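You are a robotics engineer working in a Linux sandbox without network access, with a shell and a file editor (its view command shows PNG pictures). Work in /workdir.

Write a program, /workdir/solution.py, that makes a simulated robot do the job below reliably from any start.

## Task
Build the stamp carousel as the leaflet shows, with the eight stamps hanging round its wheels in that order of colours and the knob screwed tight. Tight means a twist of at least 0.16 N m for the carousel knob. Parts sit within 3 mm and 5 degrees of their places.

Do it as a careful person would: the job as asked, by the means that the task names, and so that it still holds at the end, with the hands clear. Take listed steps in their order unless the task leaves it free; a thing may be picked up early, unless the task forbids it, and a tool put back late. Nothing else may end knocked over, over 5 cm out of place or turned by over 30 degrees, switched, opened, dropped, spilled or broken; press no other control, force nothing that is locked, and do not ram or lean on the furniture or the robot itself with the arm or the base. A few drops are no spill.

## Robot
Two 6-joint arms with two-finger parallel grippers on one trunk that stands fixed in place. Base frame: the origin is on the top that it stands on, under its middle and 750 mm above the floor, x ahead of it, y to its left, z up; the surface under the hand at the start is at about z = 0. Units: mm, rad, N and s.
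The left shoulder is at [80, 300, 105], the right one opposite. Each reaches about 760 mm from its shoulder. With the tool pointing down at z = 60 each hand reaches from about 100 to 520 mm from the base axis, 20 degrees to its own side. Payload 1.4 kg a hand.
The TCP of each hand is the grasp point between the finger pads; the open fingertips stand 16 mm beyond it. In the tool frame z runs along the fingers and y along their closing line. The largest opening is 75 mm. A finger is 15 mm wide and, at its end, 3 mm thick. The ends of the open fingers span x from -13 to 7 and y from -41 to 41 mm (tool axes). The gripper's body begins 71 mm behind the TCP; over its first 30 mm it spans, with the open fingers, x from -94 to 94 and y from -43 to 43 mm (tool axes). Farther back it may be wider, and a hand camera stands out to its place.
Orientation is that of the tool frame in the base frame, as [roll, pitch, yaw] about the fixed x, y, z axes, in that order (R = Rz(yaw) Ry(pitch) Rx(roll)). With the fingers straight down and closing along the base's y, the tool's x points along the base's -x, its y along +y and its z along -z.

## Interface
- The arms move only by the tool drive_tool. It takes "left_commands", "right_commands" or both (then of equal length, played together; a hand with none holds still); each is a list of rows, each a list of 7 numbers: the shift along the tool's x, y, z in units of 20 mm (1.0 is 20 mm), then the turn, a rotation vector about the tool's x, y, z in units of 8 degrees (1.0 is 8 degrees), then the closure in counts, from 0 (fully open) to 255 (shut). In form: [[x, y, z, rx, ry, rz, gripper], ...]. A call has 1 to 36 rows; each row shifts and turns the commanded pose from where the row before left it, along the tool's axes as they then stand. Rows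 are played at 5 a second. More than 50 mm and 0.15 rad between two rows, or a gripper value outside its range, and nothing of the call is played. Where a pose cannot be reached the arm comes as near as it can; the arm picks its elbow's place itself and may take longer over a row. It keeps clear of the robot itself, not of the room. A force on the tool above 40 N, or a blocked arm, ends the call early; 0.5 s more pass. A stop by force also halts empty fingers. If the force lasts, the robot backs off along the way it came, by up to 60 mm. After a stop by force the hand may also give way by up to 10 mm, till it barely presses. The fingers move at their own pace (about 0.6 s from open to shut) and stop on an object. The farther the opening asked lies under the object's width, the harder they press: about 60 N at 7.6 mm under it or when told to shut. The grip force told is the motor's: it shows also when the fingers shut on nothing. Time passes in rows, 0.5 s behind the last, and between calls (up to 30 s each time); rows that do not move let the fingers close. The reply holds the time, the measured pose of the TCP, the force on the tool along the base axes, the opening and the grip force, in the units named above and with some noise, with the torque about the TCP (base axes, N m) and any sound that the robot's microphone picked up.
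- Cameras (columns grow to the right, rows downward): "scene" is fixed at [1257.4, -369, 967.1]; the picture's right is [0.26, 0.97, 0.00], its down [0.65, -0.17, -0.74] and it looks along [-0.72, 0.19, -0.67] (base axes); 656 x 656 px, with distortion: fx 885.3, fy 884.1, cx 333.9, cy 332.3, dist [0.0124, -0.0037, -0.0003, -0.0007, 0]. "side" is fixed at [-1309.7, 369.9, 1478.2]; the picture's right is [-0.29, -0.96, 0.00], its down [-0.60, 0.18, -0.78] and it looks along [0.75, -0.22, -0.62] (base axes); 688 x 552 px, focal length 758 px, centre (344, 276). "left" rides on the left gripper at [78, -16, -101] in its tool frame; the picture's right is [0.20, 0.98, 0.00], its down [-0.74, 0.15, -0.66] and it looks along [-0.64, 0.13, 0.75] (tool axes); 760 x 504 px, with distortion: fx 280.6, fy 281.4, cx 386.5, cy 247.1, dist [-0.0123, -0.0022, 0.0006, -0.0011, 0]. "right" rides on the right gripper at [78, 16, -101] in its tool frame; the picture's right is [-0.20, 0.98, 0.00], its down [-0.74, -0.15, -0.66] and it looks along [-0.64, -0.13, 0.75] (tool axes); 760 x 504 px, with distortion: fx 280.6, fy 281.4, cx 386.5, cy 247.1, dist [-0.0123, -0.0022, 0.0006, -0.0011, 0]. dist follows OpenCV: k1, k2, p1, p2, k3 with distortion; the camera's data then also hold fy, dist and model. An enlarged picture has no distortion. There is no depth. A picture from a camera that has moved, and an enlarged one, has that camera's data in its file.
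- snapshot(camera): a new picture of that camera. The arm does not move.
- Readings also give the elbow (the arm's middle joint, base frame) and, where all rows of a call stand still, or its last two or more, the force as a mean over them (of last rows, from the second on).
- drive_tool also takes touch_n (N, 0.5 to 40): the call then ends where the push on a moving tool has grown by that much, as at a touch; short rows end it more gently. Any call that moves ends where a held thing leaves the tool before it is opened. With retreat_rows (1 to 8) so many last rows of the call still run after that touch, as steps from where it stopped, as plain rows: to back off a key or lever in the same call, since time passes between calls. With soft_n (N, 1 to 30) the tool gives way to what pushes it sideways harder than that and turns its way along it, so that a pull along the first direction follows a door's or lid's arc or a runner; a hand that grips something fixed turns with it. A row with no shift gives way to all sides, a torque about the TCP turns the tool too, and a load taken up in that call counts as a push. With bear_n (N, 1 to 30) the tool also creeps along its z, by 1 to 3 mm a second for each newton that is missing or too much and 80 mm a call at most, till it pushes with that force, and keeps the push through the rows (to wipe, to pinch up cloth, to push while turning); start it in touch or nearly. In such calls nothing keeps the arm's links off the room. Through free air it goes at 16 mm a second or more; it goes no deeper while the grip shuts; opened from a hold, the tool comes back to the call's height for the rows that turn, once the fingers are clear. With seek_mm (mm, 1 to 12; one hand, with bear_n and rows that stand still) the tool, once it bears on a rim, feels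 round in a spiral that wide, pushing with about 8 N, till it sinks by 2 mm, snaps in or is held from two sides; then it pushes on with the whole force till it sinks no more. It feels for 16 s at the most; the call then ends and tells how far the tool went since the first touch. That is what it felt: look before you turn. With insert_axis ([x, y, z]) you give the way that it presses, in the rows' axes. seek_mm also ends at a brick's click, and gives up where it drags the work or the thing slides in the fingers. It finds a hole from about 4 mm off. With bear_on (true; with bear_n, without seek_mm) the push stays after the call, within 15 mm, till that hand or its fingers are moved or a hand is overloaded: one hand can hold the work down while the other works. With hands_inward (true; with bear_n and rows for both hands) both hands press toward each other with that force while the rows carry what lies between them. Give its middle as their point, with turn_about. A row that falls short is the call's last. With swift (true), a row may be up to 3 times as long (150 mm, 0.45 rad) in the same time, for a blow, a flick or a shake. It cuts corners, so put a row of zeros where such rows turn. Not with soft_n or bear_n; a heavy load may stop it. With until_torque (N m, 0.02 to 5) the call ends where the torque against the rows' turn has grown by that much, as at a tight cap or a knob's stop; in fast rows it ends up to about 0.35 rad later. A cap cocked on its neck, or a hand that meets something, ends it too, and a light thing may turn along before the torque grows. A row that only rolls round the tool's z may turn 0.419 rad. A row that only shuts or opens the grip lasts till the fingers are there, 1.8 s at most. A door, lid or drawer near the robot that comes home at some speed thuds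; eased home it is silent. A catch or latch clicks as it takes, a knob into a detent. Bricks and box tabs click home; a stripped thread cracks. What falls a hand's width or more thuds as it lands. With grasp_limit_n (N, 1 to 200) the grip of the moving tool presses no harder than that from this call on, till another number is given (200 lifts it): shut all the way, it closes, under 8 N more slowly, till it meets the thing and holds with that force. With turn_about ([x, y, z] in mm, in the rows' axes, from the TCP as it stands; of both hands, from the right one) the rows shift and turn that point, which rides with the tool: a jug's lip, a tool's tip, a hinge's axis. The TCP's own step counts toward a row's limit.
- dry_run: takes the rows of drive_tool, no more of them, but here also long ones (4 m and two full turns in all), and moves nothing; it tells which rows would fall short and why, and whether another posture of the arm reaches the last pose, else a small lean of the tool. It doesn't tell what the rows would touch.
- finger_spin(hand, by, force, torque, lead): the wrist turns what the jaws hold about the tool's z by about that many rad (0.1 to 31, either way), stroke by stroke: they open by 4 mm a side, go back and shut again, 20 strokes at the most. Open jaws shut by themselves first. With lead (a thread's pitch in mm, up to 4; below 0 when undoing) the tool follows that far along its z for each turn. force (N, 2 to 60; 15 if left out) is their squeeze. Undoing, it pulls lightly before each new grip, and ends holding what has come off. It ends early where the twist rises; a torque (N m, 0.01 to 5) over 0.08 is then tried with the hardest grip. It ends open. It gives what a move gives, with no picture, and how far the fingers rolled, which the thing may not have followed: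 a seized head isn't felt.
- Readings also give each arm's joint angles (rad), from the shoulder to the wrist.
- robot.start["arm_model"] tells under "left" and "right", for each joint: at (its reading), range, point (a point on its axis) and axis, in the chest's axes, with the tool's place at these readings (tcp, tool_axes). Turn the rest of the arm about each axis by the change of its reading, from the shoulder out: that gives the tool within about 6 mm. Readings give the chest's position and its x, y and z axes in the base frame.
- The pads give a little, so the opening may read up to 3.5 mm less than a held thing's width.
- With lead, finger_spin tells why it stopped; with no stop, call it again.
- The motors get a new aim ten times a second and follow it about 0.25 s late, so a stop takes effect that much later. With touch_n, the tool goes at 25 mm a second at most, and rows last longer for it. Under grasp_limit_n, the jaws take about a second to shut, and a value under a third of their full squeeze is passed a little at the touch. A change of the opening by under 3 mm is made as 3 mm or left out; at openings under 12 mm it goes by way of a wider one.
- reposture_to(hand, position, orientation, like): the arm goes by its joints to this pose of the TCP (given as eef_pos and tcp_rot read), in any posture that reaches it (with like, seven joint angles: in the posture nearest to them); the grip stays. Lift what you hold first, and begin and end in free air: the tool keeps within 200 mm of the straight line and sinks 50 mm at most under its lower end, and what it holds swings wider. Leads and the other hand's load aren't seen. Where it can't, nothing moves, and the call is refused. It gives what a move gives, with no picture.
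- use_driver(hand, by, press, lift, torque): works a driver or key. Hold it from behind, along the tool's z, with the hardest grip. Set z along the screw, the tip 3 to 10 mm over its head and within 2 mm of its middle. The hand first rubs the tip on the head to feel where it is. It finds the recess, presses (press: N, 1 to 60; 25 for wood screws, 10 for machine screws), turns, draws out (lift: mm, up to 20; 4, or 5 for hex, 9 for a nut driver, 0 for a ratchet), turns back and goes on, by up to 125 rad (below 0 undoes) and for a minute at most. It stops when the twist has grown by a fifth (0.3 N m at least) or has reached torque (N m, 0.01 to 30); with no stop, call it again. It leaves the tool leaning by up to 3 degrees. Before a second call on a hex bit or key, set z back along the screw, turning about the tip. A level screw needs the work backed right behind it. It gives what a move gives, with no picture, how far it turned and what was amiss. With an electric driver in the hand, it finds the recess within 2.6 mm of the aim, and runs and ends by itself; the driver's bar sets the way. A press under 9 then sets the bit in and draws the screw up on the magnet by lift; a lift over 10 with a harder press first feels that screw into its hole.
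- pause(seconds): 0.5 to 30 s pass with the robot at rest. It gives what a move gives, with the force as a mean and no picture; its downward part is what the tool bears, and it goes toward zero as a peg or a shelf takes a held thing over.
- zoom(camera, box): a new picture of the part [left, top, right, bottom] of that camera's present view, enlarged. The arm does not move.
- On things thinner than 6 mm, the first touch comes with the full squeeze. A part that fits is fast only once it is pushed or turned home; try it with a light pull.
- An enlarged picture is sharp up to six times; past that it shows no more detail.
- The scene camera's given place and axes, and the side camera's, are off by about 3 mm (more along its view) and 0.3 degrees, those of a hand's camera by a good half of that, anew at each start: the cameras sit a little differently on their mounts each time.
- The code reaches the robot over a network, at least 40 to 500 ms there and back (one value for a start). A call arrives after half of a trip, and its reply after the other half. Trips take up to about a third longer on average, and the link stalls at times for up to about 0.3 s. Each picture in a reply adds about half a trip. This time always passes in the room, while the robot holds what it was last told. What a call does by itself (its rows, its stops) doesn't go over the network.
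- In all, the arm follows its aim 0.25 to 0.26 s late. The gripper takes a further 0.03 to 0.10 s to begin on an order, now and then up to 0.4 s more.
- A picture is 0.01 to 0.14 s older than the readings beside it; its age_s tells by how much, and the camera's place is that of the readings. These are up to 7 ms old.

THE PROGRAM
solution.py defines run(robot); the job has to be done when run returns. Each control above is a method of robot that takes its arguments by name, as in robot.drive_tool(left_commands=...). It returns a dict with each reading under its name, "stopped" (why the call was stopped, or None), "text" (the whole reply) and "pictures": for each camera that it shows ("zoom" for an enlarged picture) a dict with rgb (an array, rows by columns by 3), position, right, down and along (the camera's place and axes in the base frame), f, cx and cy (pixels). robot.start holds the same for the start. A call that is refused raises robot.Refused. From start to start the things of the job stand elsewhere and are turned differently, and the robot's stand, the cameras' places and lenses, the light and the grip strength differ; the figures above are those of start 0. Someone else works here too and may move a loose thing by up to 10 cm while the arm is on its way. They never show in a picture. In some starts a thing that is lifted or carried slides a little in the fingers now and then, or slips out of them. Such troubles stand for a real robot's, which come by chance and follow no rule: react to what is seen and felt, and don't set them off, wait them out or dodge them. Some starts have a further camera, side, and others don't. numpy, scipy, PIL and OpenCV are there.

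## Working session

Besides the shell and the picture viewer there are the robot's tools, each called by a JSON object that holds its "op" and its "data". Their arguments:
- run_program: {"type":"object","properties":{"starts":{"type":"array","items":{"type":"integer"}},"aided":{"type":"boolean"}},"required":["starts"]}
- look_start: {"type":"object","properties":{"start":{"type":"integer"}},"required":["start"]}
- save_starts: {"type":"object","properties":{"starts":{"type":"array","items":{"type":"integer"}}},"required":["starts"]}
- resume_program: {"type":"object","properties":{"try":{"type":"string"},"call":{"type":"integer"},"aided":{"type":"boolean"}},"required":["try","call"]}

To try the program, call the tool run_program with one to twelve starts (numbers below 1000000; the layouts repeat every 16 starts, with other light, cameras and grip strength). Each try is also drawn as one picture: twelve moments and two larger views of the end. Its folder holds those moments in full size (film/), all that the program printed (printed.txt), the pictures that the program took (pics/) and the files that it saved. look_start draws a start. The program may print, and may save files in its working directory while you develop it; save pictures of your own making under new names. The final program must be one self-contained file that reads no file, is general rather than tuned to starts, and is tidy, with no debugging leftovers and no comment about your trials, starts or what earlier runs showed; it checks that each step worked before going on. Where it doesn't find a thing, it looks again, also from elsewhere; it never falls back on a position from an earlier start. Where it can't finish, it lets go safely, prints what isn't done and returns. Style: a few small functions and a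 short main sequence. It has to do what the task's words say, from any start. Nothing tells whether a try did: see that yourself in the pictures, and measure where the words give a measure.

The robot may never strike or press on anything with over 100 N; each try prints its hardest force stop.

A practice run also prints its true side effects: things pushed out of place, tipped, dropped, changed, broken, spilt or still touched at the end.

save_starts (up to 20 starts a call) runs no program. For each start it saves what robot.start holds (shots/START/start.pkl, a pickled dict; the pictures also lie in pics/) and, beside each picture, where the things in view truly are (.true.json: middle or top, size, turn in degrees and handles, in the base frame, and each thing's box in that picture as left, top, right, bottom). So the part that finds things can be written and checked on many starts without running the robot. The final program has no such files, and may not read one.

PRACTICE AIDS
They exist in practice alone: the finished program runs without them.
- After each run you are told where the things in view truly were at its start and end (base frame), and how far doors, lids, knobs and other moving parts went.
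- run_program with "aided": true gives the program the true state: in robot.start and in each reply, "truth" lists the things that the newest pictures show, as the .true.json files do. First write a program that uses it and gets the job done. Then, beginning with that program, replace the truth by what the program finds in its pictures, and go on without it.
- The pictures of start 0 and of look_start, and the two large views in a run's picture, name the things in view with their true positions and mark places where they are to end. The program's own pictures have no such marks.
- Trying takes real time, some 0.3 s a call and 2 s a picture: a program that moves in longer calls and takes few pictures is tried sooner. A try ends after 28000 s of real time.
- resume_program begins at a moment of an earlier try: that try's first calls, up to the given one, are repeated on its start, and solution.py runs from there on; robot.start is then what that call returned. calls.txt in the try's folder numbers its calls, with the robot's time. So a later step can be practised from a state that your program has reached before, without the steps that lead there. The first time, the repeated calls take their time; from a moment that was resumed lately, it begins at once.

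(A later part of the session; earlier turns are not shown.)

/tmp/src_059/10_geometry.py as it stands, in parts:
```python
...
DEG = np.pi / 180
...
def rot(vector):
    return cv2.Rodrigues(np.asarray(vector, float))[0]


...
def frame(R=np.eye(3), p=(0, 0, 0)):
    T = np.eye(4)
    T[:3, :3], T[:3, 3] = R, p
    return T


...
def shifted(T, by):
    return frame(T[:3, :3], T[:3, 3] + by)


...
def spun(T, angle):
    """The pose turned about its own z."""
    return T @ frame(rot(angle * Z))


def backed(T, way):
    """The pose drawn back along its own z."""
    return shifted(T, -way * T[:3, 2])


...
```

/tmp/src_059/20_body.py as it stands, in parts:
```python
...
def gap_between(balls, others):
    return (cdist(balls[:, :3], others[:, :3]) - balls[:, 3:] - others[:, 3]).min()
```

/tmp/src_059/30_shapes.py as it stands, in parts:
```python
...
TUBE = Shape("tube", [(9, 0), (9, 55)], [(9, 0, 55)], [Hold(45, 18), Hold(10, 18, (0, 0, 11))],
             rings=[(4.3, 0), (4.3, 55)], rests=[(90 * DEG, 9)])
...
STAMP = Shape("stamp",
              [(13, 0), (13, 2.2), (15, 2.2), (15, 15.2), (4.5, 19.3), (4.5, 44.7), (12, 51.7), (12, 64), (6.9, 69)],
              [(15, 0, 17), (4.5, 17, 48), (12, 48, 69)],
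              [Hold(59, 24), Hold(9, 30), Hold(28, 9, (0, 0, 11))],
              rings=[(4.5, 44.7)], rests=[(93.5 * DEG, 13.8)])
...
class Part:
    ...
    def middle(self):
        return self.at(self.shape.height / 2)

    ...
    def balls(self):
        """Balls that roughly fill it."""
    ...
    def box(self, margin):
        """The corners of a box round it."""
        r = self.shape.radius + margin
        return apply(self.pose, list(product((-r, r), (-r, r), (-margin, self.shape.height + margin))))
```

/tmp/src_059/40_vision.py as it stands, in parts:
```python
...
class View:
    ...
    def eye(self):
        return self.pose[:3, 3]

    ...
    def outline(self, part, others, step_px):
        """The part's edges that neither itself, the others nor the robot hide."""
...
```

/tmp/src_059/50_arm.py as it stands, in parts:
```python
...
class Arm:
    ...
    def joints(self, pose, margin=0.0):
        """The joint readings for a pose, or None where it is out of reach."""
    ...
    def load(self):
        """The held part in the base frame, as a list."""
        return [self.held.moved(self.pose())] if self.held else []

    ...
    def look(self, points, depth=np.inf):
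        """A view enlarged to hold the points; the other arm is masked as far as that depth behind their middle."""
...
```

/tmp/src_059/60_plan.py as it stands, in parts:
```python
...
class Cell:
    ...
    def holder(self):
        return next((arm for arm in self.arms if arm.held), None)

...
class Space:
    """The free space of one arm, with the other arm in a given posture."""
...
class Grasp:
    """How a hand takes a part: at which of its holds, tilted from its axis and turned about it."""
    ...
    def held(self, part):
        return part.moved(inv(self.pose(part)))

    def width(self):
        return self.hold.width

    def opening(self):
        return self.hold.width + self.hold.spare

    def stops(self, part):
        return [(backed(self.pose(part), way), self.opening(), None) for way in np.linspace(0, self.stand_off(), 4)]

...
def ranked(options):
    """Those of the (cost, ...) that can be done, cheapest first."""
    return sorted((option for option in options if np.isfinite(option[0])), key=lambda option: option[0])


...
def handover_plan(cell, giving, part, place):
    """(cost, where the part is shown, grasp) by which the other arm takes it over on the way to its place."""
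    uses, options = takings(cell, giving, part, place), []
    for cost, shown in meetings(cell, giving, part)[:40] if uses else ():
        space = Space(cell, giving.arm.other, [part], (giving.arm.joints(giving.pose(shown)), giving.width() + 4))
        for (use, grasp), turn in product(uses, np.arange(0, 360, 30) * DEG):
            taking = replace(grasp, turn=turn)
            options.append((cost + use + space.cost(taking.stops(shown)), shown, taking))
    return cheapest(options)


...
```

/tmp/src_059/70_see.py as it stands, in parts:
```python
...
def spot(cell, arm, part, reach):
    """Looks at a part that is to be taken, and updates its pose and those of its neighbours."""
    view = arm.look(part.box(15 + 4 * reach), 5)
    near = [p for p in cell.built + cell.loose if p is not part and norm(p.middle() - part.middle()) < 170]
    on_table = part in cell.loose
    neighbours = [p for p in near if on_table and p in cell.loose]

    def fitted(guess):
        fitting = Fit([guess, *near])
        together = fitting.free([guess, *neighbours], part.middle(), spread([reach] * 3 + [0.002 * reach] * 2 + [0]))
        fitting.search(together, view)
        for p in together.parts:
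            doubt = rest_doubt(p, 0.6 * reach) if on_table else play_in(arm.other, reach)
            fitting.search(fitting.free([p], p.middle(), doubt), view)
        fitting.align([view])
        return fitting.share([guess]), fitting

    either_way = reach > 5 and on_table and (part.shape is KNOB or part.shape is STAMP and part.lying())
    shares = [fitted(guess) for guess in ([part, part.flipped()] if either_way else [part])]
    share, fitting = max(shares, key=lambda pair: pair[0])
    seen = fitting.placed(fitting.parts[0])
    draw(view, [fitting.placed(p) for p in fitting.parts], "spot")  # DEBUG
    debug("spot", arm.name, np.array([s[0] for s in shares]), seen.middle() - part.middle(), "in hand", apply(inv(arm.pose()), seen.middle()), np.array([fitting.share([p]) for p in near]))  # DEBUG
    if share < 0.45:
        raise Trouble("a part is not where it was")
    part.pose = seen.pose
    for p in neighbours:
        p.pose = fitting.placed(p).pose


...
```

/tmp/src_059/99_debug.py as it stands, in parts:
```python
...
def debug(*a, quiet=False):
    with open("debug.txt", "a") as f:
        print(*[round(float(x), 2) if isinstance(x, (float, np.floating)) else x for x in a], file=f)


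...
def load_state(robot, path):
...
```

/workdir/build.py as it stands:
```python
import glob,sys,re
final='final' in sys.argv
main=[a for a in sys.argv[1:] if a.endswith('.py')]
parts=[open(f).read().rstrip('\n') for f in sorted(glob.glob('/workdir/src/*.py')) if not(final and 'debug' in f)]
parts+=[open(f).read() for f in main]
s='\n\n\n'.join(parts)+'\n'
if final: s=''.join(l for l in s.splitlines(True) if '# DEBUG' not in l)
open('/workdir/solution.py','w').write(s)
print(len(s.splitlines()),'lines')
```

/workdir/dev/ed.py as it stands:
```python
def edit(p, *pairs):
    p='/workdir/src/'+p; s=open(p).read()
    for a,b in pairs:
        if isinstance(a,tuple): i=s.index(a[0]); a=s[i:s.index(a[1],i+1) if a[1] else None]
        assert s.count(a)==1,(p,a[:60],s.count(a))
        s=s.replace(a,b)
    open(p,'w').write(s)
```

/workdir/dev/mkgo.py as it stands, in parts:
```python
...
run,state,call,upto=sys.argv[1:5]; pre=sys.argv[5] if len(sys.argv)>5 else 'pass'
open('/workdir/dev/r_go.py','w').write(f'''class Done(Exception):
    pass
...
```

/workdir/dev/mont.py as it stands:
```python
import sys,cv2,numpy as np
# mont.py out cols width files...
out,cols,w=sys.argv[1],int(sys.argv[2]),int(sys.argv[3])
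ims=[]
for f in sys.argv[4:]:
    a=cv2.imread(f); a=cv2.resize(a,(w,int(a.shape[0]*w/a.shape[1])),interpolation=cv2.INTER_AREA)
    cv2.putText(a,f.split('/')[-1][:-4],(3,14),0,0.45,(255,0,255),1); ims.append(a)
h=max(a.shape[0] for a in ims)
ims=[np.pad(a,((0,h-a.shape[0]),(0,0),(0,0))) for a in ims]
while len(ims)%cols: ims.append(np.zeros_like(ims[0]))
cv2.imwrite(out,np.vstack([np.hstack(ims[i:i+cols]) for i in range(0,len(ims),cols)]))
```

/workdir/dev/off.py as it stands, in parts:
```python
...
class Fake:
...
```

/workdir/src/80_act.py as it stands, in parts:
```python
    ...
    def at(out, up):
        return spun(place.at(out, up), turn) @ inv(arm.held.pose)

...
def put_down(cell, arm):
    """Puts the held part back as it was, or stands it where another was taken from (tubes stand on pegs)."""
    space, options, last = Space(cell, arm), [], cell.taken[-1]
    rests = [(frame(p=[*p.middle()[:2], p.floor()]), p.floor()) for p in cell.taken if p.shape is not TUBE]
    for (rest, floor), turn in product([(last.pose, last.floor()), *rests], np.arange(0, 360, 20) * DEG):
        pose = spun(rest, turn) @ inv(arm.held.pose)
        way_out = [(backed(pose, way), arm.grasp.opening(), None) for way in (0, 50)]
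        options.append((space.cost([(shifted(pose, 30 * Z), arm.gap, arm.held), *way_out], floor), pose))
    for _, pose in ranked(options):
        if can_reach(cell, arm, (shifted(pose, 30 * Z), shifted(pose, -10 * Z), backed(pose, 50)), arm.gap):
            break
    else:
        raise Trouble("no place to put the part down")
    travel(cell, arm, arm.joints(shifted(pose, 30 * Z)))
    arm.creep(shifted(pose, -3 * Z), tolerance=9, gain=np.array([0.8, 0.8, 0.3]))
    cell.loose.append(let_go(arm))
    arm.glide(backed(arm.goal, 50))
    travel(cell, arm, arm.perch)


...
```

View /workdir/runs/059_start5009/film.png

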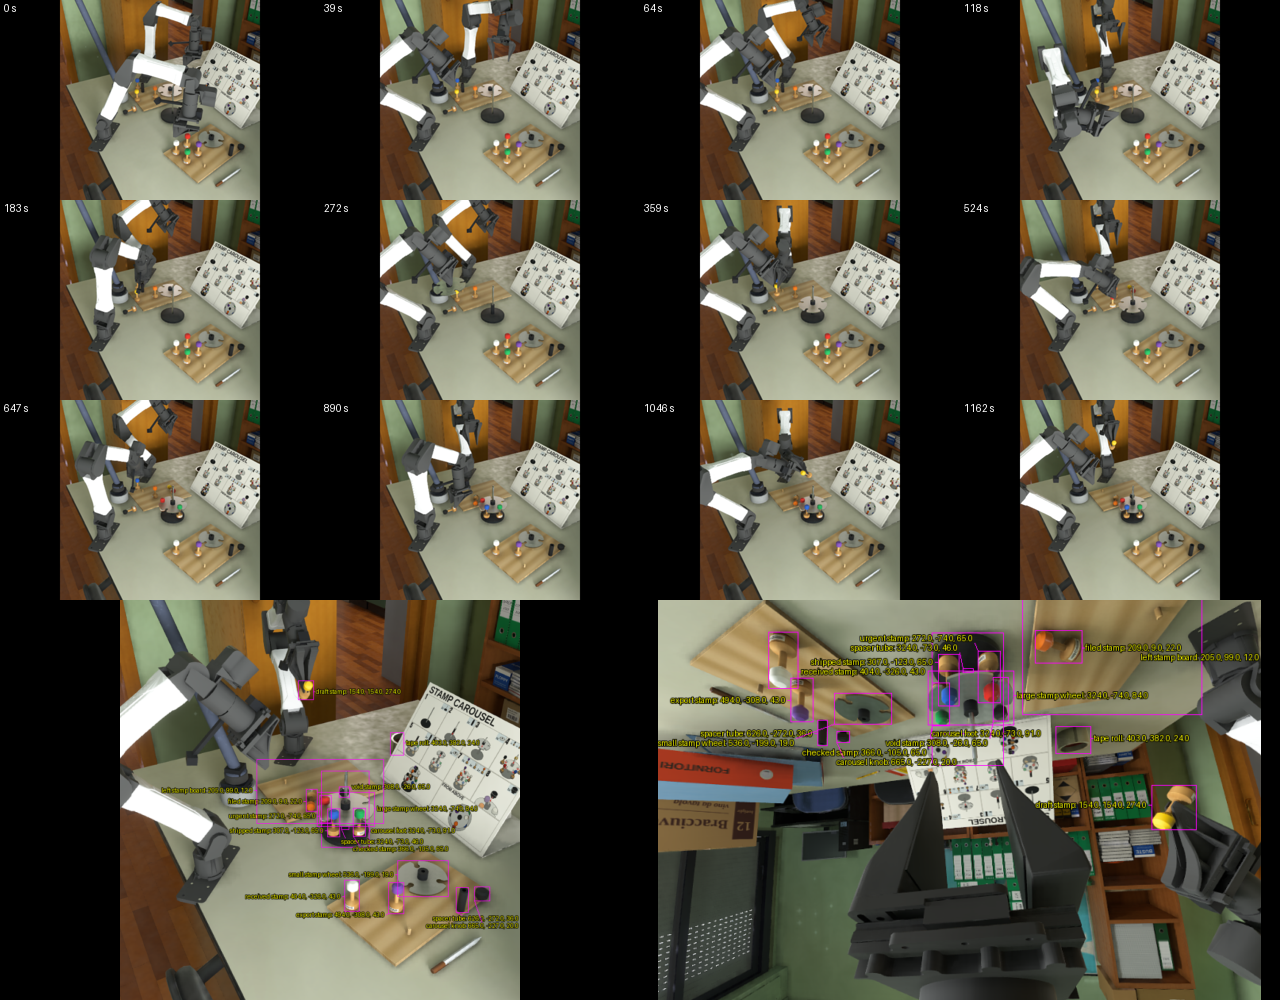

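```bash
cd /workdir && ls runs/059_start5009/dbg | tail -42 | tr '\n' ' '; L=$(ls runs/059_start5009/dbg/*spot.jpg | tail -9); python3 dev/mont.py /tmp/m.png 3 600 $L
```

```text
125_load.jpg 126_load.jpg 127_spot.jpg 128_spot.jpg 129_spot.jpg 130_load.jpg 131_measure.jpg 132_measure.jpg 133_measure.jpg 134_measure.jpg 135_measure.jpg 136_measure.jpg 137_measure.jpg 138_measure.jpg 139_spot.jpg 140_spot.jpg 141_spot.jpg 142_load.jpg 143_load.jpg 144_spot.jpg 145_spot.jpg 146_spot.jpg 147_measure.jpg 148_measure.jpg 149_load.jpg 150_load.jpg 151_spot.jpg 152_spot.jpg 153_spot.jpg 154_measure.jpg 155_measure.jpg 156_load.jpg 157_measure.jpg 158_measure.jpg 159_load.jpg 160_load.jpg 161_spot.jpg 162_spot.jpg 163_spot.jpg 164_measure.jpg 165_measure.jpg 166_load.jpg 
```

View /tmp/m.png

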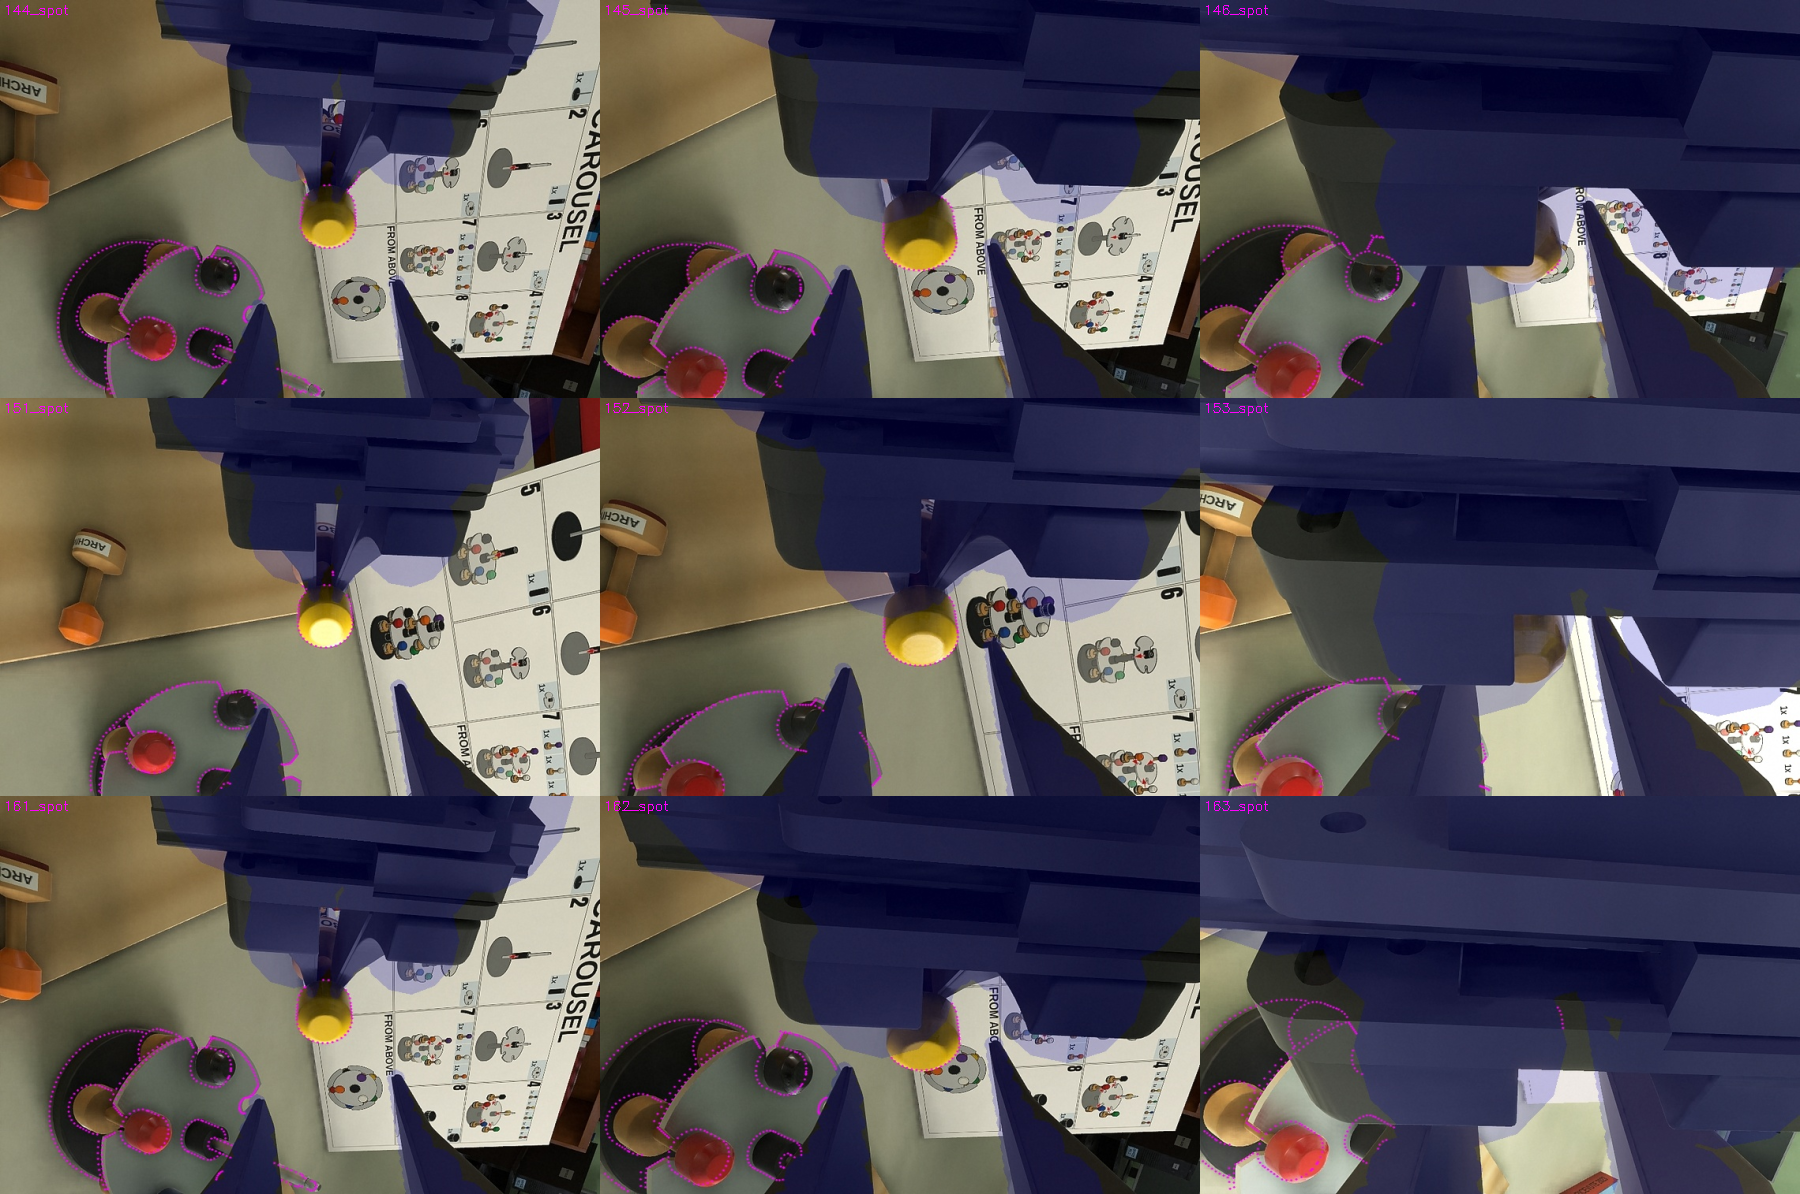

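```bash
cd /workdir && cat src/40_vision.py
```

```text
# ---------------------------------------------------------------- pictures

BLUR = 0.5          # by about so many pixels blur makes a dark part look thinner
TRUST = 0.3         # neighbouring edge points err alike, so each counts for less than one


def camera_pose(picture):
    return frame(rot(rotvec(np.array([picture["right"], picture["down"], picture["along"]]).T)), picture["position"])


class View:
    """A picture with its camera. It is masked where the hand shows, and the other arm if that is nearer than depth."""

    def __init__(self, picture, pose, own_balls, other_balls, depth):
        self.rgb, self.pose = picture["rgb"], pose
        self.f, self.centre = picture["f"], np.array([picture["cx"], picture["cy"]])
        self.size = np.array(self.rgb.shape[1::-1])
        self.image = np.sqrt(self.rgb.astype(np.float32) + 6) * 16
        self.fields, self.tones = {}, []
        balls = np.vstack([own_balls, other_balls[self.depth(other_balls[:, :3]) < depth]])
        self.mask = ~self.silhouette([[*ball[:3], *unit(ball[:3] - self.eye()), ball[3], 0] for ball in balls], 0.7)

    def silhouette(self, cylinders, margin=0):
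        image = np.zeros(self.rgb.shape[:2], np.uint8)
        circle = np.array([level(a) for a in np.arange(12) * np.pi / 6])
        for *values, radius, half in cylinders:
            centre, axis = np.reshape(values, (2, 3))
            across = unit(np.cross(axis, self.pose[:3, 1] + 0.01))
            rim = centre + (radius + margin) * circle @ [across, np.cross(axis, across), axis]
            ends = np.vstack([rim - (half + margin) * axis, rim + (half + margin) * axis])
            if self.depth(ends).min() > 15:
                cv2.fillConvexPoly(image, cv2.convexHull(self.px(ends).astype(np.int32)), 1)
        return image > 0

    def cover(self, cylinders):
        """Leaves what these cylinders hide out of all further searches."""
        self.mask, self.fields = self.mask & ~self.silhouette(cylinders, 1), {}

    def tone(self, shape):
        """For each pixel, from 0 to 1: whether it is wooden (for a stamp) or black (for the other parts)."""
        if not self.tones:
            smooth = cv2.blur(self.rgb, (3, 3)).astype(np.float32) + 4
            red, green, blue = np.moveaxis(smooth, 2, 0)
            grey = smooth.max(2)
            small = cv2.resize(grey, None, fx=1 / 12, fy=1 / 12, interpolation=cv2.INTER_AREA)
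            around = cv2.resize(cv2.blur(cv2.dilate(small, np.ones((15, 15))), (5, 5)), tuple(self.size))
            wooden = 5 * np.minimum(red - blue, 4 * (red - green)) / red - 0.4
            black = 2.8 - 4 * (2 * grey - smooth.min(2)) / around
            self.tones = [tone.clip(0, 1).astype(np.float16) for tone in (black, wooden)]
        return self.tones[shape is STAMP]

    def tone_at(self, shape, points):
        x, y = np.moveaxis(self.px(points).clip(0, self.size - 1).astype(int), -1, 0)
        return self.tone(shape)[y, x].astype(np.float32)

    def eye(self):
        return self.pose[:3, 3]

    def depth(self, points):
        return (points - self.eye()) @ self.pose[:3, 2]

    def px(self, points):
        local = (np.asarray(points, float) - self.eye()) @ self.pose[:3, :3]
        return self.f * local[..., :2] / np.maximum(local[..., 2:], 1) + self.centre

    def sees(self, points):
        u = self.px(points)
        inside = ((u > 3) & (u < self.size - 4)).all(-1)
        u = np.where(inside[..., None], u, 0).astype(int)
        return inside & self.mask[u[..., 1], u[..., 0]]

    def normals(self, points, tangents):
        t = unit(self.px(points + 0.01 * tangents) - self.px(points) + 1e-12)
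        return np.c_[t[:, 1], -t[:, 0]]

    def field(self, blur):
        """The edges as pairs of bytes: vectors of a strength up to 100, at twice their normal's angle."""
        if blur not in self.fields:
            smooth = cv2.GaussianBlur(self.image, (0, 0), 1.0)
            gx, gy = cv2.Sobel(smooth, -1, 1, 0) / 8, cv2.Sobel(smooth, -1, 0, 1) / 8
            xx, yy, xy = ((a * b).sum(2) for a, b in ((gx, gx), (gy, gy), (gx, gy)))
            z = np.dstack([xx - yy, 2 * xy]) * (self.mask / (xx + yy + 20))[..., None]
            z = cv2.GaussianBlur(z, (0, 0), blur) * max(1, blur / 1.5)
            z[[0, -1]] = z[:, [0, -1]] = 0
            self.fields[blur] = np.rint(100 * z).clip(-127, 127).astype(np.int8).view(np.int16).ravel()
        return self.fields[blur]

    def scores(self, points, tangents, shifts, blur):
        """How well a contour fits the edges, for each of many small shifts (of all its points, or of each)."""
        n = self.normals(points, tangents)
        K = (np.array([[self.f, 0, self.centre[0] + 0.5], [0, self.f, self.centre[1] + 0.5], [0, 0, 1]])
             @ self.pose[:3, :3].T).astype(np.float32)
        here, there = (points - self.eye()).astype(np.float32) @ K.T, shifts.astype(np.float32) @ K.T
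        x, y, depth = (here[:, i] + there[..., i] for i in range(3))
        x, y = (np.clip(u / np.maximum(depth, 1), 0, size - 1).astype(np.int32) for u, size in zip((x, y), self.size))
        wanted = np.c_[n[:, 0] ** 2 - n[:, 1] ** 2, 2 * n[:, 0] * n[:, 1]].astype(np.float32).ravel()
        return self.field(blur).take(y * int(self.size[0]) + x).view(np.int8) @ wanted / (100 * len(n))

    def outline(self, part, others, step_px):
        """The part's edges that neither itself, the others nor the robot hide."""
        eye = apply(inv(part.pose), self.eye())
        points, tangents = part.shape.contour(eye, step_px * norm(eye) / self.f)
        points, tangents = apply(part.pose, points), tangents @ part.pose[:3, :3].T
        seen = self.sees(points)
        for other in others:
            if other is not part and seen.any():
                seen[seen] = ~other.hides(points[seen], self.eye())
        return points[seen], tangents[seen]

    def edges(self, pixels, normals, reach):
        """For each pixel, the way along its normal to the likeliest edge, and that edge's weight."""
        way = np.arange(-reach - 3, reach + 3.01, 0.5)
        rows = []
        for aside in (-1.5, 0, 1.5):
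            u = (pixels + aside * normals[:, ::-1] * [-1, 1])[:, None] + normals[:, None] * way[:, None]
            rows.append(cv2.remap(self.image, np.float32(u), None, cv2.INTER_LINEAR, borderMode=cv2.BORDER_REPLICATE))
        slope = 2 * norm(gaussian_filter1d(sum(rows) / 3, 1.6, axis=1, order=1), axis=2)
        askew = norm(gaussian_filter1d(rows[2] - rows[0], 1.6, axis=1), axis=2)[:, 6:-6] / 2
        a, b, c, way = slope[:, 5:-7], slope[:, 6:-6], slope[:, 7:-5], way[6:-6]
        merit = np.sqrt(b) * np.exp(-0.7 * (way / reach) ** 2) * ((b >= a) & (b >= c) & (b > 1.5) & (b > askew))
        best = np.arange(len(pixels)), merit.argmax(1)
        a, b, c = a[best], b[best], c[best]
        peak = way[best[1]] + 0.25 * (a - c) / np.minimum(a - 2 * b + c, -1e-6)
        return peak, (merit[best] > 0) * b ** 2 / (b ** 2 + 16)

    def colour(self, point, radius):
        x, y = self.px(point).clip(0, self.size - 1).astype(int)
        r = max(1, int(radius * self.f / max(self.depth(point), 30)))
        return np.median(self.rgb[max(y - r, 0):y + r + 1, max(x - r, 0):x + r + 1].reshape(-1, 3), axis=0)


def spread(sigma, axes=np.eye(3)):
    """Three shifts and three turns along the axes, as the columns of a matrix: how far a pose may be off."""
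    return np.kron(np.eye(2), axes) * np.maximum(sigma, 1e-6)


@dataclass(eq=False)
class Freedom:
    """How some parts may be off together, in all views or in one: about a centre, by the columns of the doubt."""
    parts: list
    centre: np.ndarray
    doubt: np.ndarray
    view: View = None
    x = np.zeros(6)

    def moves(self, part, view):
        return part in self.parts and self.view in (None, view)


class Fit:
    """Lays the outlines of parts on the edges in pictures, as far as their freedoms allow."""

    def __init__(self, parts):
        self.parts, self.freedoms, self.hits = list(parts), [], {}

    def free(self, *args):
        freedom = Freedom(*args)
        self.freedoms = sorted([*self.freedoms, freedom], key=lambda f: (f.view is not None, len(f.parts)))
        return freedom

    def motion(self, part, view=None, first=0):
        motion = np.eye(4)
        for freedom in self.freedoms[first:]:
            if freedom.moves(part, view):
                motion = twist(freedom.x, freedom.centre) @ motion
        return motion

    def placed(self, part, view=None):
        return part.moved(self.motion(part, view))

    def pivot(self, freedom, view):
        return apply(self.motion(freedom.parts[0], view, self.freedoms.index(freedom)), freedom.centre)

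    def outlines(self, view, parts, step_px):
        """For each of the parts, its edges in the view."""
        placed_now = {part: self.placed(part, view) for part in self.parts}
        return [view.outline(placed_now[part], placed_now.values(), step_px) for part in parts]

    def search(self, freedom, *views):
        """Sets a freedom roughly, within twice its doubt."""
        several_ways = np.sum(norm(freedom.doubt, axis=0) > 1e-5) > 1
        draws = np.random.default_rng(0).uniform(-2, 2, (2500 if several_ways else 100, 6))
        draws[0] = 0
        for blur, width in ((5, 1), (3, 0.35), (1.5, 0.12)):
            x, scores, count = width * draws @ freedom.doubt.T, 0, 0
            for view in views:
                points, tangents = (np.vstack(e) for e in zip(*self.outlines(view, freedom.parts, 7)))
                if len(points) >= 10:
                    some = slice(None, None, len(points) // 300 + 1)
                    shifts = x[:, None, :3] + np.cross(x[:, None, 3:], points[some] - self.pivot(freedom, view))
                    scores += len(points) * view.scores(points[some], tangents[some], shifts, blur)
                    count += len(points)
            freedom.x = freedom.x + x[np.argmax(scores / max(count, 1) - 0.002 * width ** 2 * (draws ** 2).sum(1))]

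    def equations(self, view, part, points, tangents, reach):
        """For each point: how the freedoms move it across its edge, how a wider part does, its misfit and weight."""
        pixels, normals = view.px(points), view.normals(points, tangents)
        pixel = norm(points - view.eye(), axis=1).mean() / view.f
        slack = 1 + 0.15 / pixel
        G = np.stack([((view.px(points + 0.01 * e) - pixels) * normals).sum(1) * 100 for e in (X, Y, Z)], 1) / slack
        J = [f.moves(part, view) * np.c_[G, np.cross(points - self.pivot(f, view), G)] @ f.doubt for f in self.freedoms]
        pose = self.placed(part, view).pose
        outward = unit(apply(inv(pose), points) * [1, 1, 0] + 1e-9) @ pose[:3, :3].T
        way, weight = view.edges(pixels, normals, reach * slack)
        return np.hstack(J), np.hypot(0.15, BLUR * pixel) * (G * outward).sum(1, keepdims=True), way / slack, weight

    def align(self, views):
        """Sets all freedoms finely. A part may look a little wider than it is, so widths say little about depth."""
        for reach in (5, 3, 2, 2):
            blocks = {(view, part): self.equations(view, part, *edges, reach) for view in views
                      for part, edges in zip(self.parts, self.outlines(view, self.parts, 4)) if len(edges[0]) > 3}
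            if not blocks:
                return
            J, wider, way, weight = zip(*blocks.values())
            J, way, weight = np.c_[np.vstack(J), block_diag(*wider)], np.concatenate(way), np.concatenate(weight)
            x = np.r_[np.ravel([np.linalg.solve(f.doubt, f.x) for f in self.freedoms]), np.zeros(len(blocks))]
            step = 0 * x
            for scale in np.maximum(reach / np.array([1.5, 2, 3, 3]), 1.2):
                w = TRUST * weight / (1 + ((way - J @ step) / scale) ** 2) ** 2
                step = np.linalg.solve(J.T @ (J * w[:, None]) + np.eye(len(x)), J.T @ (w * way) - x)
            for i, freedom in enumerate(self.freedoms):
                freedom.x = freedom.x + freedom.doubt @ step[6 * i:6 * i + 6]
        hits = (abs(way - J @ step) < 1) & (weight > 0.2)
        self.hits = dict(zip(blocks, np.split(hits, np.cumsum([len(w) for w in wider]))))

    def share(self, parts, view=None):
        """The share of these parts' outline that lies on edges, in one view or in all."""
        hits = np.concatenate([[], *(h for (v, p), h in self.hits.items() if p in parts and view in (None, v))])
        return hits.sum() / max(len(hits), 16)


def fit(view, part, doubt, centre=None):
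    """The part moved onto its outline in the view, with the share of the outline that fits as its score."""
    fitting = Fit([part])
    fitting.search(fitting.free([part], part.middle() if centre is None else centre, doubt), view)
    fitting.align([view])
    found = fitting.placed(part)
    found.score = fitting.share([part])
    return found
```

```bash
cd /workdir && cat src/30_shapes.py | sed -n 60,176p; sed -n 55,97p src/20_body.py
```

```text
    def slotted_rim(self, step):
        R = self.radius
        half = np.r_[R - 18 + 6.5 * np.exp(1j * np.linspace(np.pi, 0.93, 8)), R - 8 + 5.2j,
                     R * np.exp(1j * np.linspace(np.arcsin(10.25 / R), np.pi / self.slots, 14))]
        length = np.r_[0, np.cumsum(abs(np.diff(half)) * np.where(np.arange(len(half) - 1) < 9, 1.8, 1))]
        u = np.arange(0.5, length[-1], max(step, 1.5))
        p = np.interp(u, length, half)
        t = np.interp(u + 0.01, length, half) - p
        turns = np.exp(2j * np.pi * np.arange(self.slots) / self.slots)[:, None]
        p, t = ((np.r_[w, w.conj()] * turns).ravel() for w in (p, t / abs(t)))
        return np.c_[p.real, p.imag, np.full(len(p), DISC)], np.c_[t.real, t.imag, np.zeros(len(t))]

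    def sketch(self, eye):
        """A coarse contour about the shape's middle, kept for each angle of view."""
        polar = round(np.arccos(eye[2] / norm(eye)) / 0.07)
        if polar not in self.sketches:
            middle = self.height / 2 * Z
            points, tangents = self.contour(middle + rot(0.07 * polar * Y) @ (350 * Z), 3 + self.radius / 12, False)
            self.sketches[polar] = points - middle, tangents
        turn = rot(bearing(eye) * Z).T
        return [v @ turn for v in self.sketches[polar]]


def wheel_shape(name, radius, slots):
    return Shape(name, [(radius, 0), (radius, DISC), (12, DISC), (12, 22)], [(radius, 0, DISC), (12, DISC, 22)],
                 [Hold(17, 24)], rings=[(12, DISC), (4.3, 22)], slots=slots)


DISC = 4
ROD_TOP = 182
FOOT = Shape("foot", [(60, 0), (60, 10), (4, 16), (4, 171), (2.8, 172), (2.8, 180.5), (2, ROD_TOP)],
             [(60, 0, 16), (4, 16, ROD_TOP)], rings=[(4, 16)])
TUBE = Shape("tube", [(9, 0), (9, 55)], [(9, 0, 55)], [Hold(45, 18), Hold(10, 18, (0, 0, 11))],
             rings=[(4.3, 0), (4.3, 55)], rests=[(90 * DEG, 9)])
LARGE_WHEEL, SMALL_WHEEL = wheel_shape("large wheel", 70, 5), wheel_shape("small wheel", 56, 3)
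STAMP = Shape("stamp",
              [(13, 0), (13, 2.2), (15, 2.2), (15, 15.2), (4.5, 19.3), (4.5, 44.7), (12, 51.7), (12, 64), (6.9, 69)],
              [(15, 0, 17), (4.5, 17, 48), (12, 48, 69)],
              [Hold(59, 24), Hold(9, 30), Hold(28, 9, (0, 0, 11))],
              rings=[(4.5, 44.7)], rests=[(93.5 * DEG, 13.8)])
KNOB = Shape("knob", [(7.8, 0), (7.8, 8.2), (14, 8.2), (14, 20.3), (8.5, 24)], [(7.8, 0, 8.2), (14, 8.2, 24)],
             [Hold(16, 28), Hold(2.5, 15.6, (3, 0, 12), spare=8)], rests=[(180 * DEG, 12), (90 * DEG, 14)])
COLOURS = {"black": (0.39, 0.4, 0.36), "blue": (0.49, 0.81, 1.41), "green": (0.49, 1.4, 0.73),
           "orange": (1.89, 0.97, 0.31), "purple": (0.98, 0.68, 1.32), "red": (1.77, 0.52, 0.41),
           "white": (1.9, 1.83, 1.69), "yellow": (1.79, 1.46, 0.25)}    # red, green and blue, against the neck's wood


@dataclass(eq=False)
class Part:
    shape: Shape
    pose: np.ndarray
    name: str = ""
    colour: np.ndarray = None
    score: float = 0

    def at(self, height):
        return self.pose[:3, 3] + height * self.pose[:3, 2]

    def middle(self):
        return self.at(self.shape.height / 2)

    def upright(self):
        return self.pose[2, 2] > 0.7

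    def lying(self):
        return abs(self.pose[2, 2]) <= 0.7

    def leaning(self):
        """Whether it stands askew, propped on something."""
        return 0.7 < abs(self.pose[2, 2]) < np.cos(2 * DEG)

    def floor(self):
        """The height of what it rests on."""
        return self.middle()[2] - min(self.shape.rests, key=lambda rest: abs(np.cos(rest[0]) - self.pose[2, 2]))[1]

    def cylinders(self):
        return [cylinder(self.pose, *solid) for solid in self.shape.solids]

    def balls(self):
        """Balls that roughly fill it."""
        rows = []
        for radius, bottom, top in self.shape.solids:
            if radius > 20:
                rows += [[*(radius - 5) * level(a)[:2], top / 2, 5] for a in np.arange(24) * np.pi / 12]
            else:
                rows += [[0, 0, h, radius] for h in np.linspace(bottom + radius / 2, top - radius / 2, 4)]
        return placed(self.pose, np.array(rows))

    def hides(self, points, eye):
        """Which points lie behind its cylinders."""
        local = apply(inv(self.pose), points)
        ray = apply(inv(self.pose), eye) - local
        nearest = -(local[:, :2] * ray[:, :2]).sum(1) / (ray[:, :2] ** 2).sum(1)
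        behind = np.zeros(len(points), bool)
        for radius, *ends in self.shape.solids:
            enter, leave = np.sort([(h - local[:, 2]) / (ray[:, 2] + 1e-9) for h in ends], axis=0).clip(0.004, 1)
            t = nearest.clip(enter, leave)[:, None]
            behind |= (leave > enter) & (norm((local + t * ray)[:, :2], axis=1) < radius)
        return behind

    def spine(self):
        return self.at(np.linspace(0, self.shape.height, 7)[:, None])

    def moved(self, motion):
        return Part(self.shape, motion @ self.pose, self.name, self.colour, self.score)

    def turned(self, angle):
        return Part(self.shape, spun(self.pose, angle), self.name, self.colour, self.score)

    def flipped(self):
        return self.moved(twist(np.r_[0, 0, 0, np.pi * (Z if self.lying() else X)], self.middle()))

    def box(self, margin):
        """The corners of a box round it."""
        r = self.shape.radius + margin
        return apply(self.pose, list(product((-r, r), (-r, r), (-margin, self.shape.height + margin))))
                + [[-44, 0, z, 32] for z in (-110, -140, -170)] + [[-82, 0, -104, 22]])


def hand_balls(side, gap):
    finger = FINGER + [0, gap / 2, 0, 0]
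    camera = [[x, -side * (x + 44) / 8, -112, 8] for x in range(-5, 70, 12)] + [[85, -17.5 * side, -109, 18]]
    return np.vstack([finger, finger * [1, -1, 1, 1], PALM, camera])


def link_balls(joints):
    shoulder, elbow, wrist, knuckle, motor = joints
    t = np.linspace(0, 1, 7)[:, None]
    centres = np.vstack([shoulder + t[4:] * (elbow - shoulder), elbow + t[1:] * (wrist - elbow), knuckle, motor])
    return np.c_[centres, [40, 40, 50, 50, 45, 42, 40, 38, 40, 40, 48]]


def placed(T, balls):
    return np.c_[apply(T, balls[:, :3]), balls[:, 3]]


def cylinder(T, radius, bottom, top):
    """A cylinder along the z of pose T, as [centre, axis, radius, half length]."""
    return [*apply(T, [0, 0, (bottom + top) / 2]), *T[:3, 2], radius, (top - bottom) / 2]


STANDS = np.array([cylinder(frame(), 47, 0, 55), cylinder(frame(), 38, 55, 115),
                   cylinder(frame(p=(-10, 0, 0)), 32, 115, 900)]
                  + [cylinder(frame(p=(60, y, 0)), *size)
                     for y in (300, -300) for size in ((40, 0, 50), (52, 50, 140))])


def gaps_to(balls, cylinders):
    """Distance from each ball to each cylinder, negative where they overlap."""
    offset = balls[:, None, :3] - cylinders[:, :3]
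    along = (offset * cylinders[:, 3:6]).sum(2)
    radial = np.sqrt(np.maximum((offset ** 2).sum(2) - along ** 2, 0)) - cylinders[:, 6]
    axial = abs(along) - cylinders[:, 7]
    inside = np.minimum(np.maximum(radial, axial), 0)
    return np.hypot(np.maximum(radial, 0), np.maximum(axial, 0)) + inside - balls[:, 3:]


def gap_between(balls, others):
    return (cdist(balls[:, :3], others[:, :3]) - balls[:, 3:] - others[:, 3]).min()
```

```bash
cd /workdir && cat > /tmp/e1.py <<'EOF'
import sys; sys.path.insert(0,'/workdir/dev')
from ed import edit
edit('80_act.py',
('''    """Puts the held part back as it was, or stands it where another was taken from (tubes stand on pegs)."""
    space, options, last = Space(cell, arm), [], cell.taken[-1]
    rests = [(frame(p=[*p.middle()[:2], p.floor()]), p.floor()) for p in cell.taken if p.shape is not TUBE]
    for (rest, floor), turn in product([(last.pose, last.floor()), *rests], np.arange(0, 360, 20) * DEG):
        pose = spun(rest, turn) @ inv(arm.held.pose)
        way_out = [(backed(pose, way), arm.grasp.opening(), None) for way in (0, 50)]
        options.append((space.cost([(shifted(pose, 30 * Z), arm.gap, arm.held), *way_out], floor), pose))
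''','''    """Sets the held part down, upright or as it lay, where it or another was taken from (tubes stand on pegs)."""
    space, options, last = Space(cell, arm), [], cell.taken[-1]
    sites = [part.site() for part in cell.taken if part.shape is not TUBE or part is last]
    stances = (np.eye(4), 0), (shifted(last.pose, -last.site()), 20)
    for site, turn, (stance, cost) in product(sites, np.arange(0, 360, 20) * DEG, stances):
        pose = frame(rot(turn * Z), site) @ stance @ inv(arm.held.pose)
        way_out = [(backed(pose, way), arm.grasp.opening(), None) for way in (0, 50)]
        options.append((cost + space.cost([(shifted(pose, 30 * Z), arm.gap, arm.held), *way_out], site[2]), pose))
'''))
edit('30_shapes.py',
('''    def cylinders(self):
''','''    def site(self):
        return np.r_[self.middle()[:2], self.floor()]

    def cylinders(self):
'''))
edit('60_plan.py',
('''            options.append((cost + use + space.cost(taking.stops(shown)), shown, taking))
''','''            sight = np.linspace((taking.pose(shown) @ taking.arm.mount)[:3, 3], shown.at(taking.hold.height), 12)[:-2]
            hidden = np.clip(12 - gap_between(np.c_[sight, np.zeros(len(sight))], space.other), 0, 15)
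            options.append((cost + use + space.cost(taking.stops(shown)) + hidden, shown, taking))
'''))
edit('70_see.py',
('''    """Looks at a part that is to be taken, and updates its pose and those of its neighbours."""
    view = arm.look(part.box(15 + 4 * reach), 5)
    near = [p for p in cell.built + cell.loose if p is not part and norm(p.middle() - part.middle()) < 170]
''','''    """Looks at a part that is to be taken, and updates its pose and its neighbours', unless by now it is hidden."""
    view = arm.look(part.box(15 + 4 * reach), 5)
    near = [p for p in cell.built + cell.loose if p is not part and norm(p.middle() - part.middle()) < 170]
    debug("   outline points", len(view.outline(part, near, 4)[0]))  # DEBUG
    if reach < 5 and len(view.outline(part, near, 4)[0]) < 25:
        return
'''))
EOF
python3 /tmp/e1.py && python3 build.py && python3 dev/undef.py | tail -2; cd dev; cat > q25.py <<'EOF'
from p1 import *
cell=load_state(Fake(st),'../runs/059_start5009/state_trouble3.pkl')
arm=cell.holder()
for a in cell.arms: a.q=a.aim=a.perch
space, options, last = Space(cell, arm), [], cell.taken[-1]
sites = [part.site() for part in cell.taken if part.shape is not TUBE or part is last]
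stances = (np.eye(4), 0), (shifted(last.pose, -last.site()), 20)
for site, turn, (stance, cost) in product(sites, np.arange(0, 360, 20) * DEG, stances):
    pose = frame(rot(turn * Z), site) @ stance @ inv(arm.held.pose)
    way_out = [(backed(pose, way), arm.grasp.opening(), None) for way in (0, 50)]
    options.append((cost + space.cost([(shifted(pose, 30 * Z), arm.gap, arm.held), *way_out], site[2]), pose))
print(len(ranked(options)))
for c,p in ranked(options)[:5]: print(round(c,1),p[:3,3],(p@arm.held.pose)[:3,2],arm.joints(p)/DEG)
def rep(cell,giving,part,place):
    t=time.time(); plan=handover_plan(cell,giving,part,place)
    if not plan: print('none'); return
    c,shown,taking=plan
    other=giving.arm.balls(giving.arm.joints(giving.pose(shown)),giving.width()+4)
    sight = np.linspace((taking.pose(shown) @ taking.arm.mount)[:3, 3], shown.at(taking.hold.height), 12)[:-2]
    print(giving.arm.name,giving.hold.height,giving.tilt/DEG,'cost',round(c,1),'tilt',taking.tilt/DEG,'turn',taking.turn/DEG,'sight',round(gap_between(np.c_[sight, np.zeros(len(sight))], other),1),round(time.time()-t,1))
place=cell.slots['yellow']
rep(cell,arm.grasp,arm.load()[0],place)
part=Part(STAMP,frame(p=(0,0,-500)),'yellow')
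for a in cell.arms:
  for hold,tilts in ((STAMP.holds[1],(-130,-90,90,130,160)),(STAMP.holds[2],(-105,-90,-75,75,90,105))):
    for t in tilts: rep(cell,Grasp(a,hold,t*DEG),part,place)
EOF
python3 q25.py
```

```text
2175 lines
undefined set()
unused {'load_state', 'run'}
44
27.3 [103.94   3.84  38.17] [ 0.55 -0.83 -0.05] [-70.84  17.05 107.18  54.15  14.94 -14.72]
27.3 [ 58.73 139.43  32.68] [ 0.55 -0.83 -0.05] [-70.22 -13.27 140.31  51.52  14.96 -14.08]
27.4 [106.22   3.76  38.17] [ 0.23 -0.97 -0.05] [-73.13  22.13 100.17  61.08  14.67   3.67]
27.4 [ 63.13 138.48  32.68] [-0.11 -0.99 -0.05] [-78.86  -3.02 131.76  58.44  13.35  18.38]
27.6 [ 56.55 138.73  32.68] [ 0.8  -0.59 -0.05] [-67.76 -20.4  145.28  48.88  13.77 -32.22]
left 28 90.0 cost 45.2 tilt 40.0 turn 150.0 sight 35.3 2.8
left 9 -130.0 cost 31.9 tilt 20.0 turn 239.99999999999997 sight 56.1 2.4
left 9 -90.0 cost 26.2 tilt 20.0 turn 330.0 sight 58.0 2.1
left 9 90.0 cost 26.8 tilt 20.0 turn 180.0 sight 53.8 3.5
left 9 130.0 cost 24.4 tilt 20.0 turn 90.0 sight 54.4 2.7
left 9 160.0 cost 27.5 tilt 20.0 turn 90.0 sight 54.8 2.2
left 28 -105.0 cost 29.2 tilt 20.0 turn 330.0 sight 40.3 2.1
left 28 -90.0 cost 28.7 tilt 20.0 turn 0.0 sight 41.9 1.8
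left 28 -75.0 cost 34.9 tilt 20.0 turn 300.0 sight 39.8 1.2
left 28 75.0 cost 45.5 tilt 40.0 turn 180.0 sight 32.9 2.5
left 28 90.0 cost 30.0 tilt 20.0 turn 180.0 sight 39.8 2.9
left 28 105.0 cost 27.9 tilt 20.0 turn 180.0 sight 42.0 3.5
right 9 -130.0 cost 29.0 tilt 50.0 turn 210.0 sight 46.8 1.9
right 9 -90.0 cost 27.7 tilt 50.0 turn 0.0 sight 50.5 1.4
right 9 90.0 cost 26.2 tilt 50.0 turn 180.0 sight 47.2 3.5
right 9 130.0 cost 22.9 tilt 50.0 turn 300.0 sight 41.3 2.9
right 9 160.0 cost 24.4 tilt 50.0 turn 270.0 sight 43.0 2.6
right 28 -105.0 cost 30.0 tilt 50.0 turn 0.0 sight 33.8 1.6
right 28 -90.0 cost 30.0 tilt 50.0 turn 0.0 sight 33.3 1.1
right 28 -75.0 cost 32.6 tilt 50.0 turn 0.0 sight 33.3 0.9
right 28 75.0 cost 31.7 tilt 50.0 turn 180.0 sight 30.8 2.5
right 28 90.0 cost 28.7 tilt 50.0 turn 180.0 sight 33.3 2.9
right 28 105.0 cost 29.2 tilt 29.999999999999996 turn 180.0 sight 39.2 3.4
```

```bash
cd /workdir && sed -i 's/meetings(cell, giving, part)\[:40\]/meetings(cell, giving, part)[:60]/' src/60_plan.py && cat dev/mkgo.py; for s in 5008 5011 5012 5019 5014; do echo == $s; grep "TROUBLE\|STUCK\|AGAIN\|REFUSED" runs/059_start$s/debug.txt | cut -c1-200; grep "knob height" runs/059_start$s/debug.txt | tail -2; done
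```

```text
"""mkgo.py run state call upto [pre]: resume main that goes on (with recovery) till so many parts are built"""
import sys,subprocess
run,state,call,upto=sys.argv[1:5]; pre=sys.argv[5] if len(sys.argv)>5 else 'pass'
open('/workdir/dev/r_go.py','w').write(f'''class Done(Exception):
    pass


_fit_part = fit_part


def fit_part(cell, places, put):
    _fit_part(cell, places, put)
    if len(cell.built) >= {upto}:
        raise Done


def run(robot):
    robot = Counted(robot, {call})
    cell = load_state(robot, "/workdir/runs/{run}/state_{state}.pkl")
    {pre}
    try:
        persist(cell)
    except (Trouble, Done) as e:
        print("END", repr(e))
''')
subprocess.run(['python3','/workdir/build.py','/workdir/dev/r_go.py'])
== 5008
TROUBLE the right arm was stopped: the part slipped out of its fingers 184
knob height 19 172.88 25 1
knob height 20 172.5 25 2
== 5011
TROUBLE the left arm was stopped: the part slipped out of its fingers 300
knob height 19 172.69 25 1
knob height 20 172.72 25 2
== 5012
knob height 23 172.52 25 1
knob height 24 172.9 25 2
== 5019
TROUBLE the left arm was stopped: the part slipped out of its fingers 242
knob height 19 172.32 25 1
knob height 20 172.47 25 2
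== 5014
TROUBLE the left arm was stopped: the part slipped out of its fingers 139
TROUBLE the right arm was stopped: the part slipped out of its fingers 438
TROUBLE the right arm was stopped: the part slipped out of its fingers 762
knob height 19 172.82 25 1
knob height 20 172.86 25 2
```

```bash
cd /workdir && python3 dev/mkgo.py 059_start5009 trouble3 611 8 "recover(cell, True)"
```

```text
2199 lines
```

{"op": "resume_program", "data": {"try": "059_start5009", "call": 611, "aided": true}}

```text
start 5009: the program ran to its end; ended at 1354 s after 142 calls; force stops 0; side effects: none; picture: runs/060_start5009/film.png
truly, at the start (base frame, mm): carousel foot middle [324.0, -73.0, 91.0], turned -48.0 degrees; spacer tube middle [106.0, 92.0, 36.0], turned -45.0 degrees; large stamp wheel middle [253.0, 147.0, 19.0], turned -45.0 degrees; urgent stamp middle [440.0, -272.0, 43.0], turned -34.0 degrees; shipped stamp middle [62.0, 126.0, 35.0], turned -119.0 degrees; checked stamp middle [458.0, -362.0, 43.0], turned -34.0 degrees; draft stamp middle [107.0, 1.0, 43.0], turned -103.0 degrees; void stamp middle [103.0, -105.0, 14.0], turned 134.0 degrees; spacer tube middle [626.0, -272.0, 36.0], turned -65.0 degrees; small stamp wheel middle [536.0, -199.0, 19.0], turned -34.0 degrees; filed stamp middle [191.0, 59.0, 43.0], turned -89.0 degrees; received stamp middle [404.0, -326.0, 43.0], turned -34.0 degrees; export stamp middle [494.0, -308.0, 43.0], turned -34.0 degrees; carousel knob middle [665.0, -227.0, 20.0], turned 142.0 degrees; tape roll middle [403.0, 382.0, 24.0], turned -135.0 degrees; right stamp board middle [519.0, -270.0, 12.0], turned -34.0 degrees
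truly, at the end (base frame, mm): carousel foot middle [324.0, -73.0, 91.0], turned -48.0 degrees; spacer tube middle [324.0, -73.0, 46.0], turned -102.0 degrees; large stamp wheel middle [325.0, -74.0, 84.0], turned -91.0 degrees; urgent stamp middle [272.0, -73.0, 65.0], turned 27.0 degrees; shipped stamp middle [307.0, -123.0, 65.0], turned 163.0 degrees; checked stamp middle [366.0, -105.0, 65.0], turned 64.0 degrees; draft stamp middle [367.0, -44.0, 65.0], turned 124.0 degrees; void stamp middle [308.0, -26.0, 65.0], turned 1.0 degrees; spacer tube middle [626.0, -272.0, 36.0], turned -65.0 degrees; small stamp wheel middle [536.0, -199.0, 19.0], turned -34.0 degrees; filed stamp middle [209.0, 9.0, 22.0], turned -171.0 degrees; received stamp middle [404.0, -326.0, 43.0], turned -34.0 degrees; export stamp middle [494.0, -308.0, 43.0], turned -34.0 degrees; carousel knob middle [665.0, -227.0, 20.0], turned 142.0 degrees; left stamp board middle [205.0, 99.0, 12.0], turned -45.0 degrees; tape roll middle [403.0, 382.0, 24.0], turned -135.0 degrees
END Done()
```

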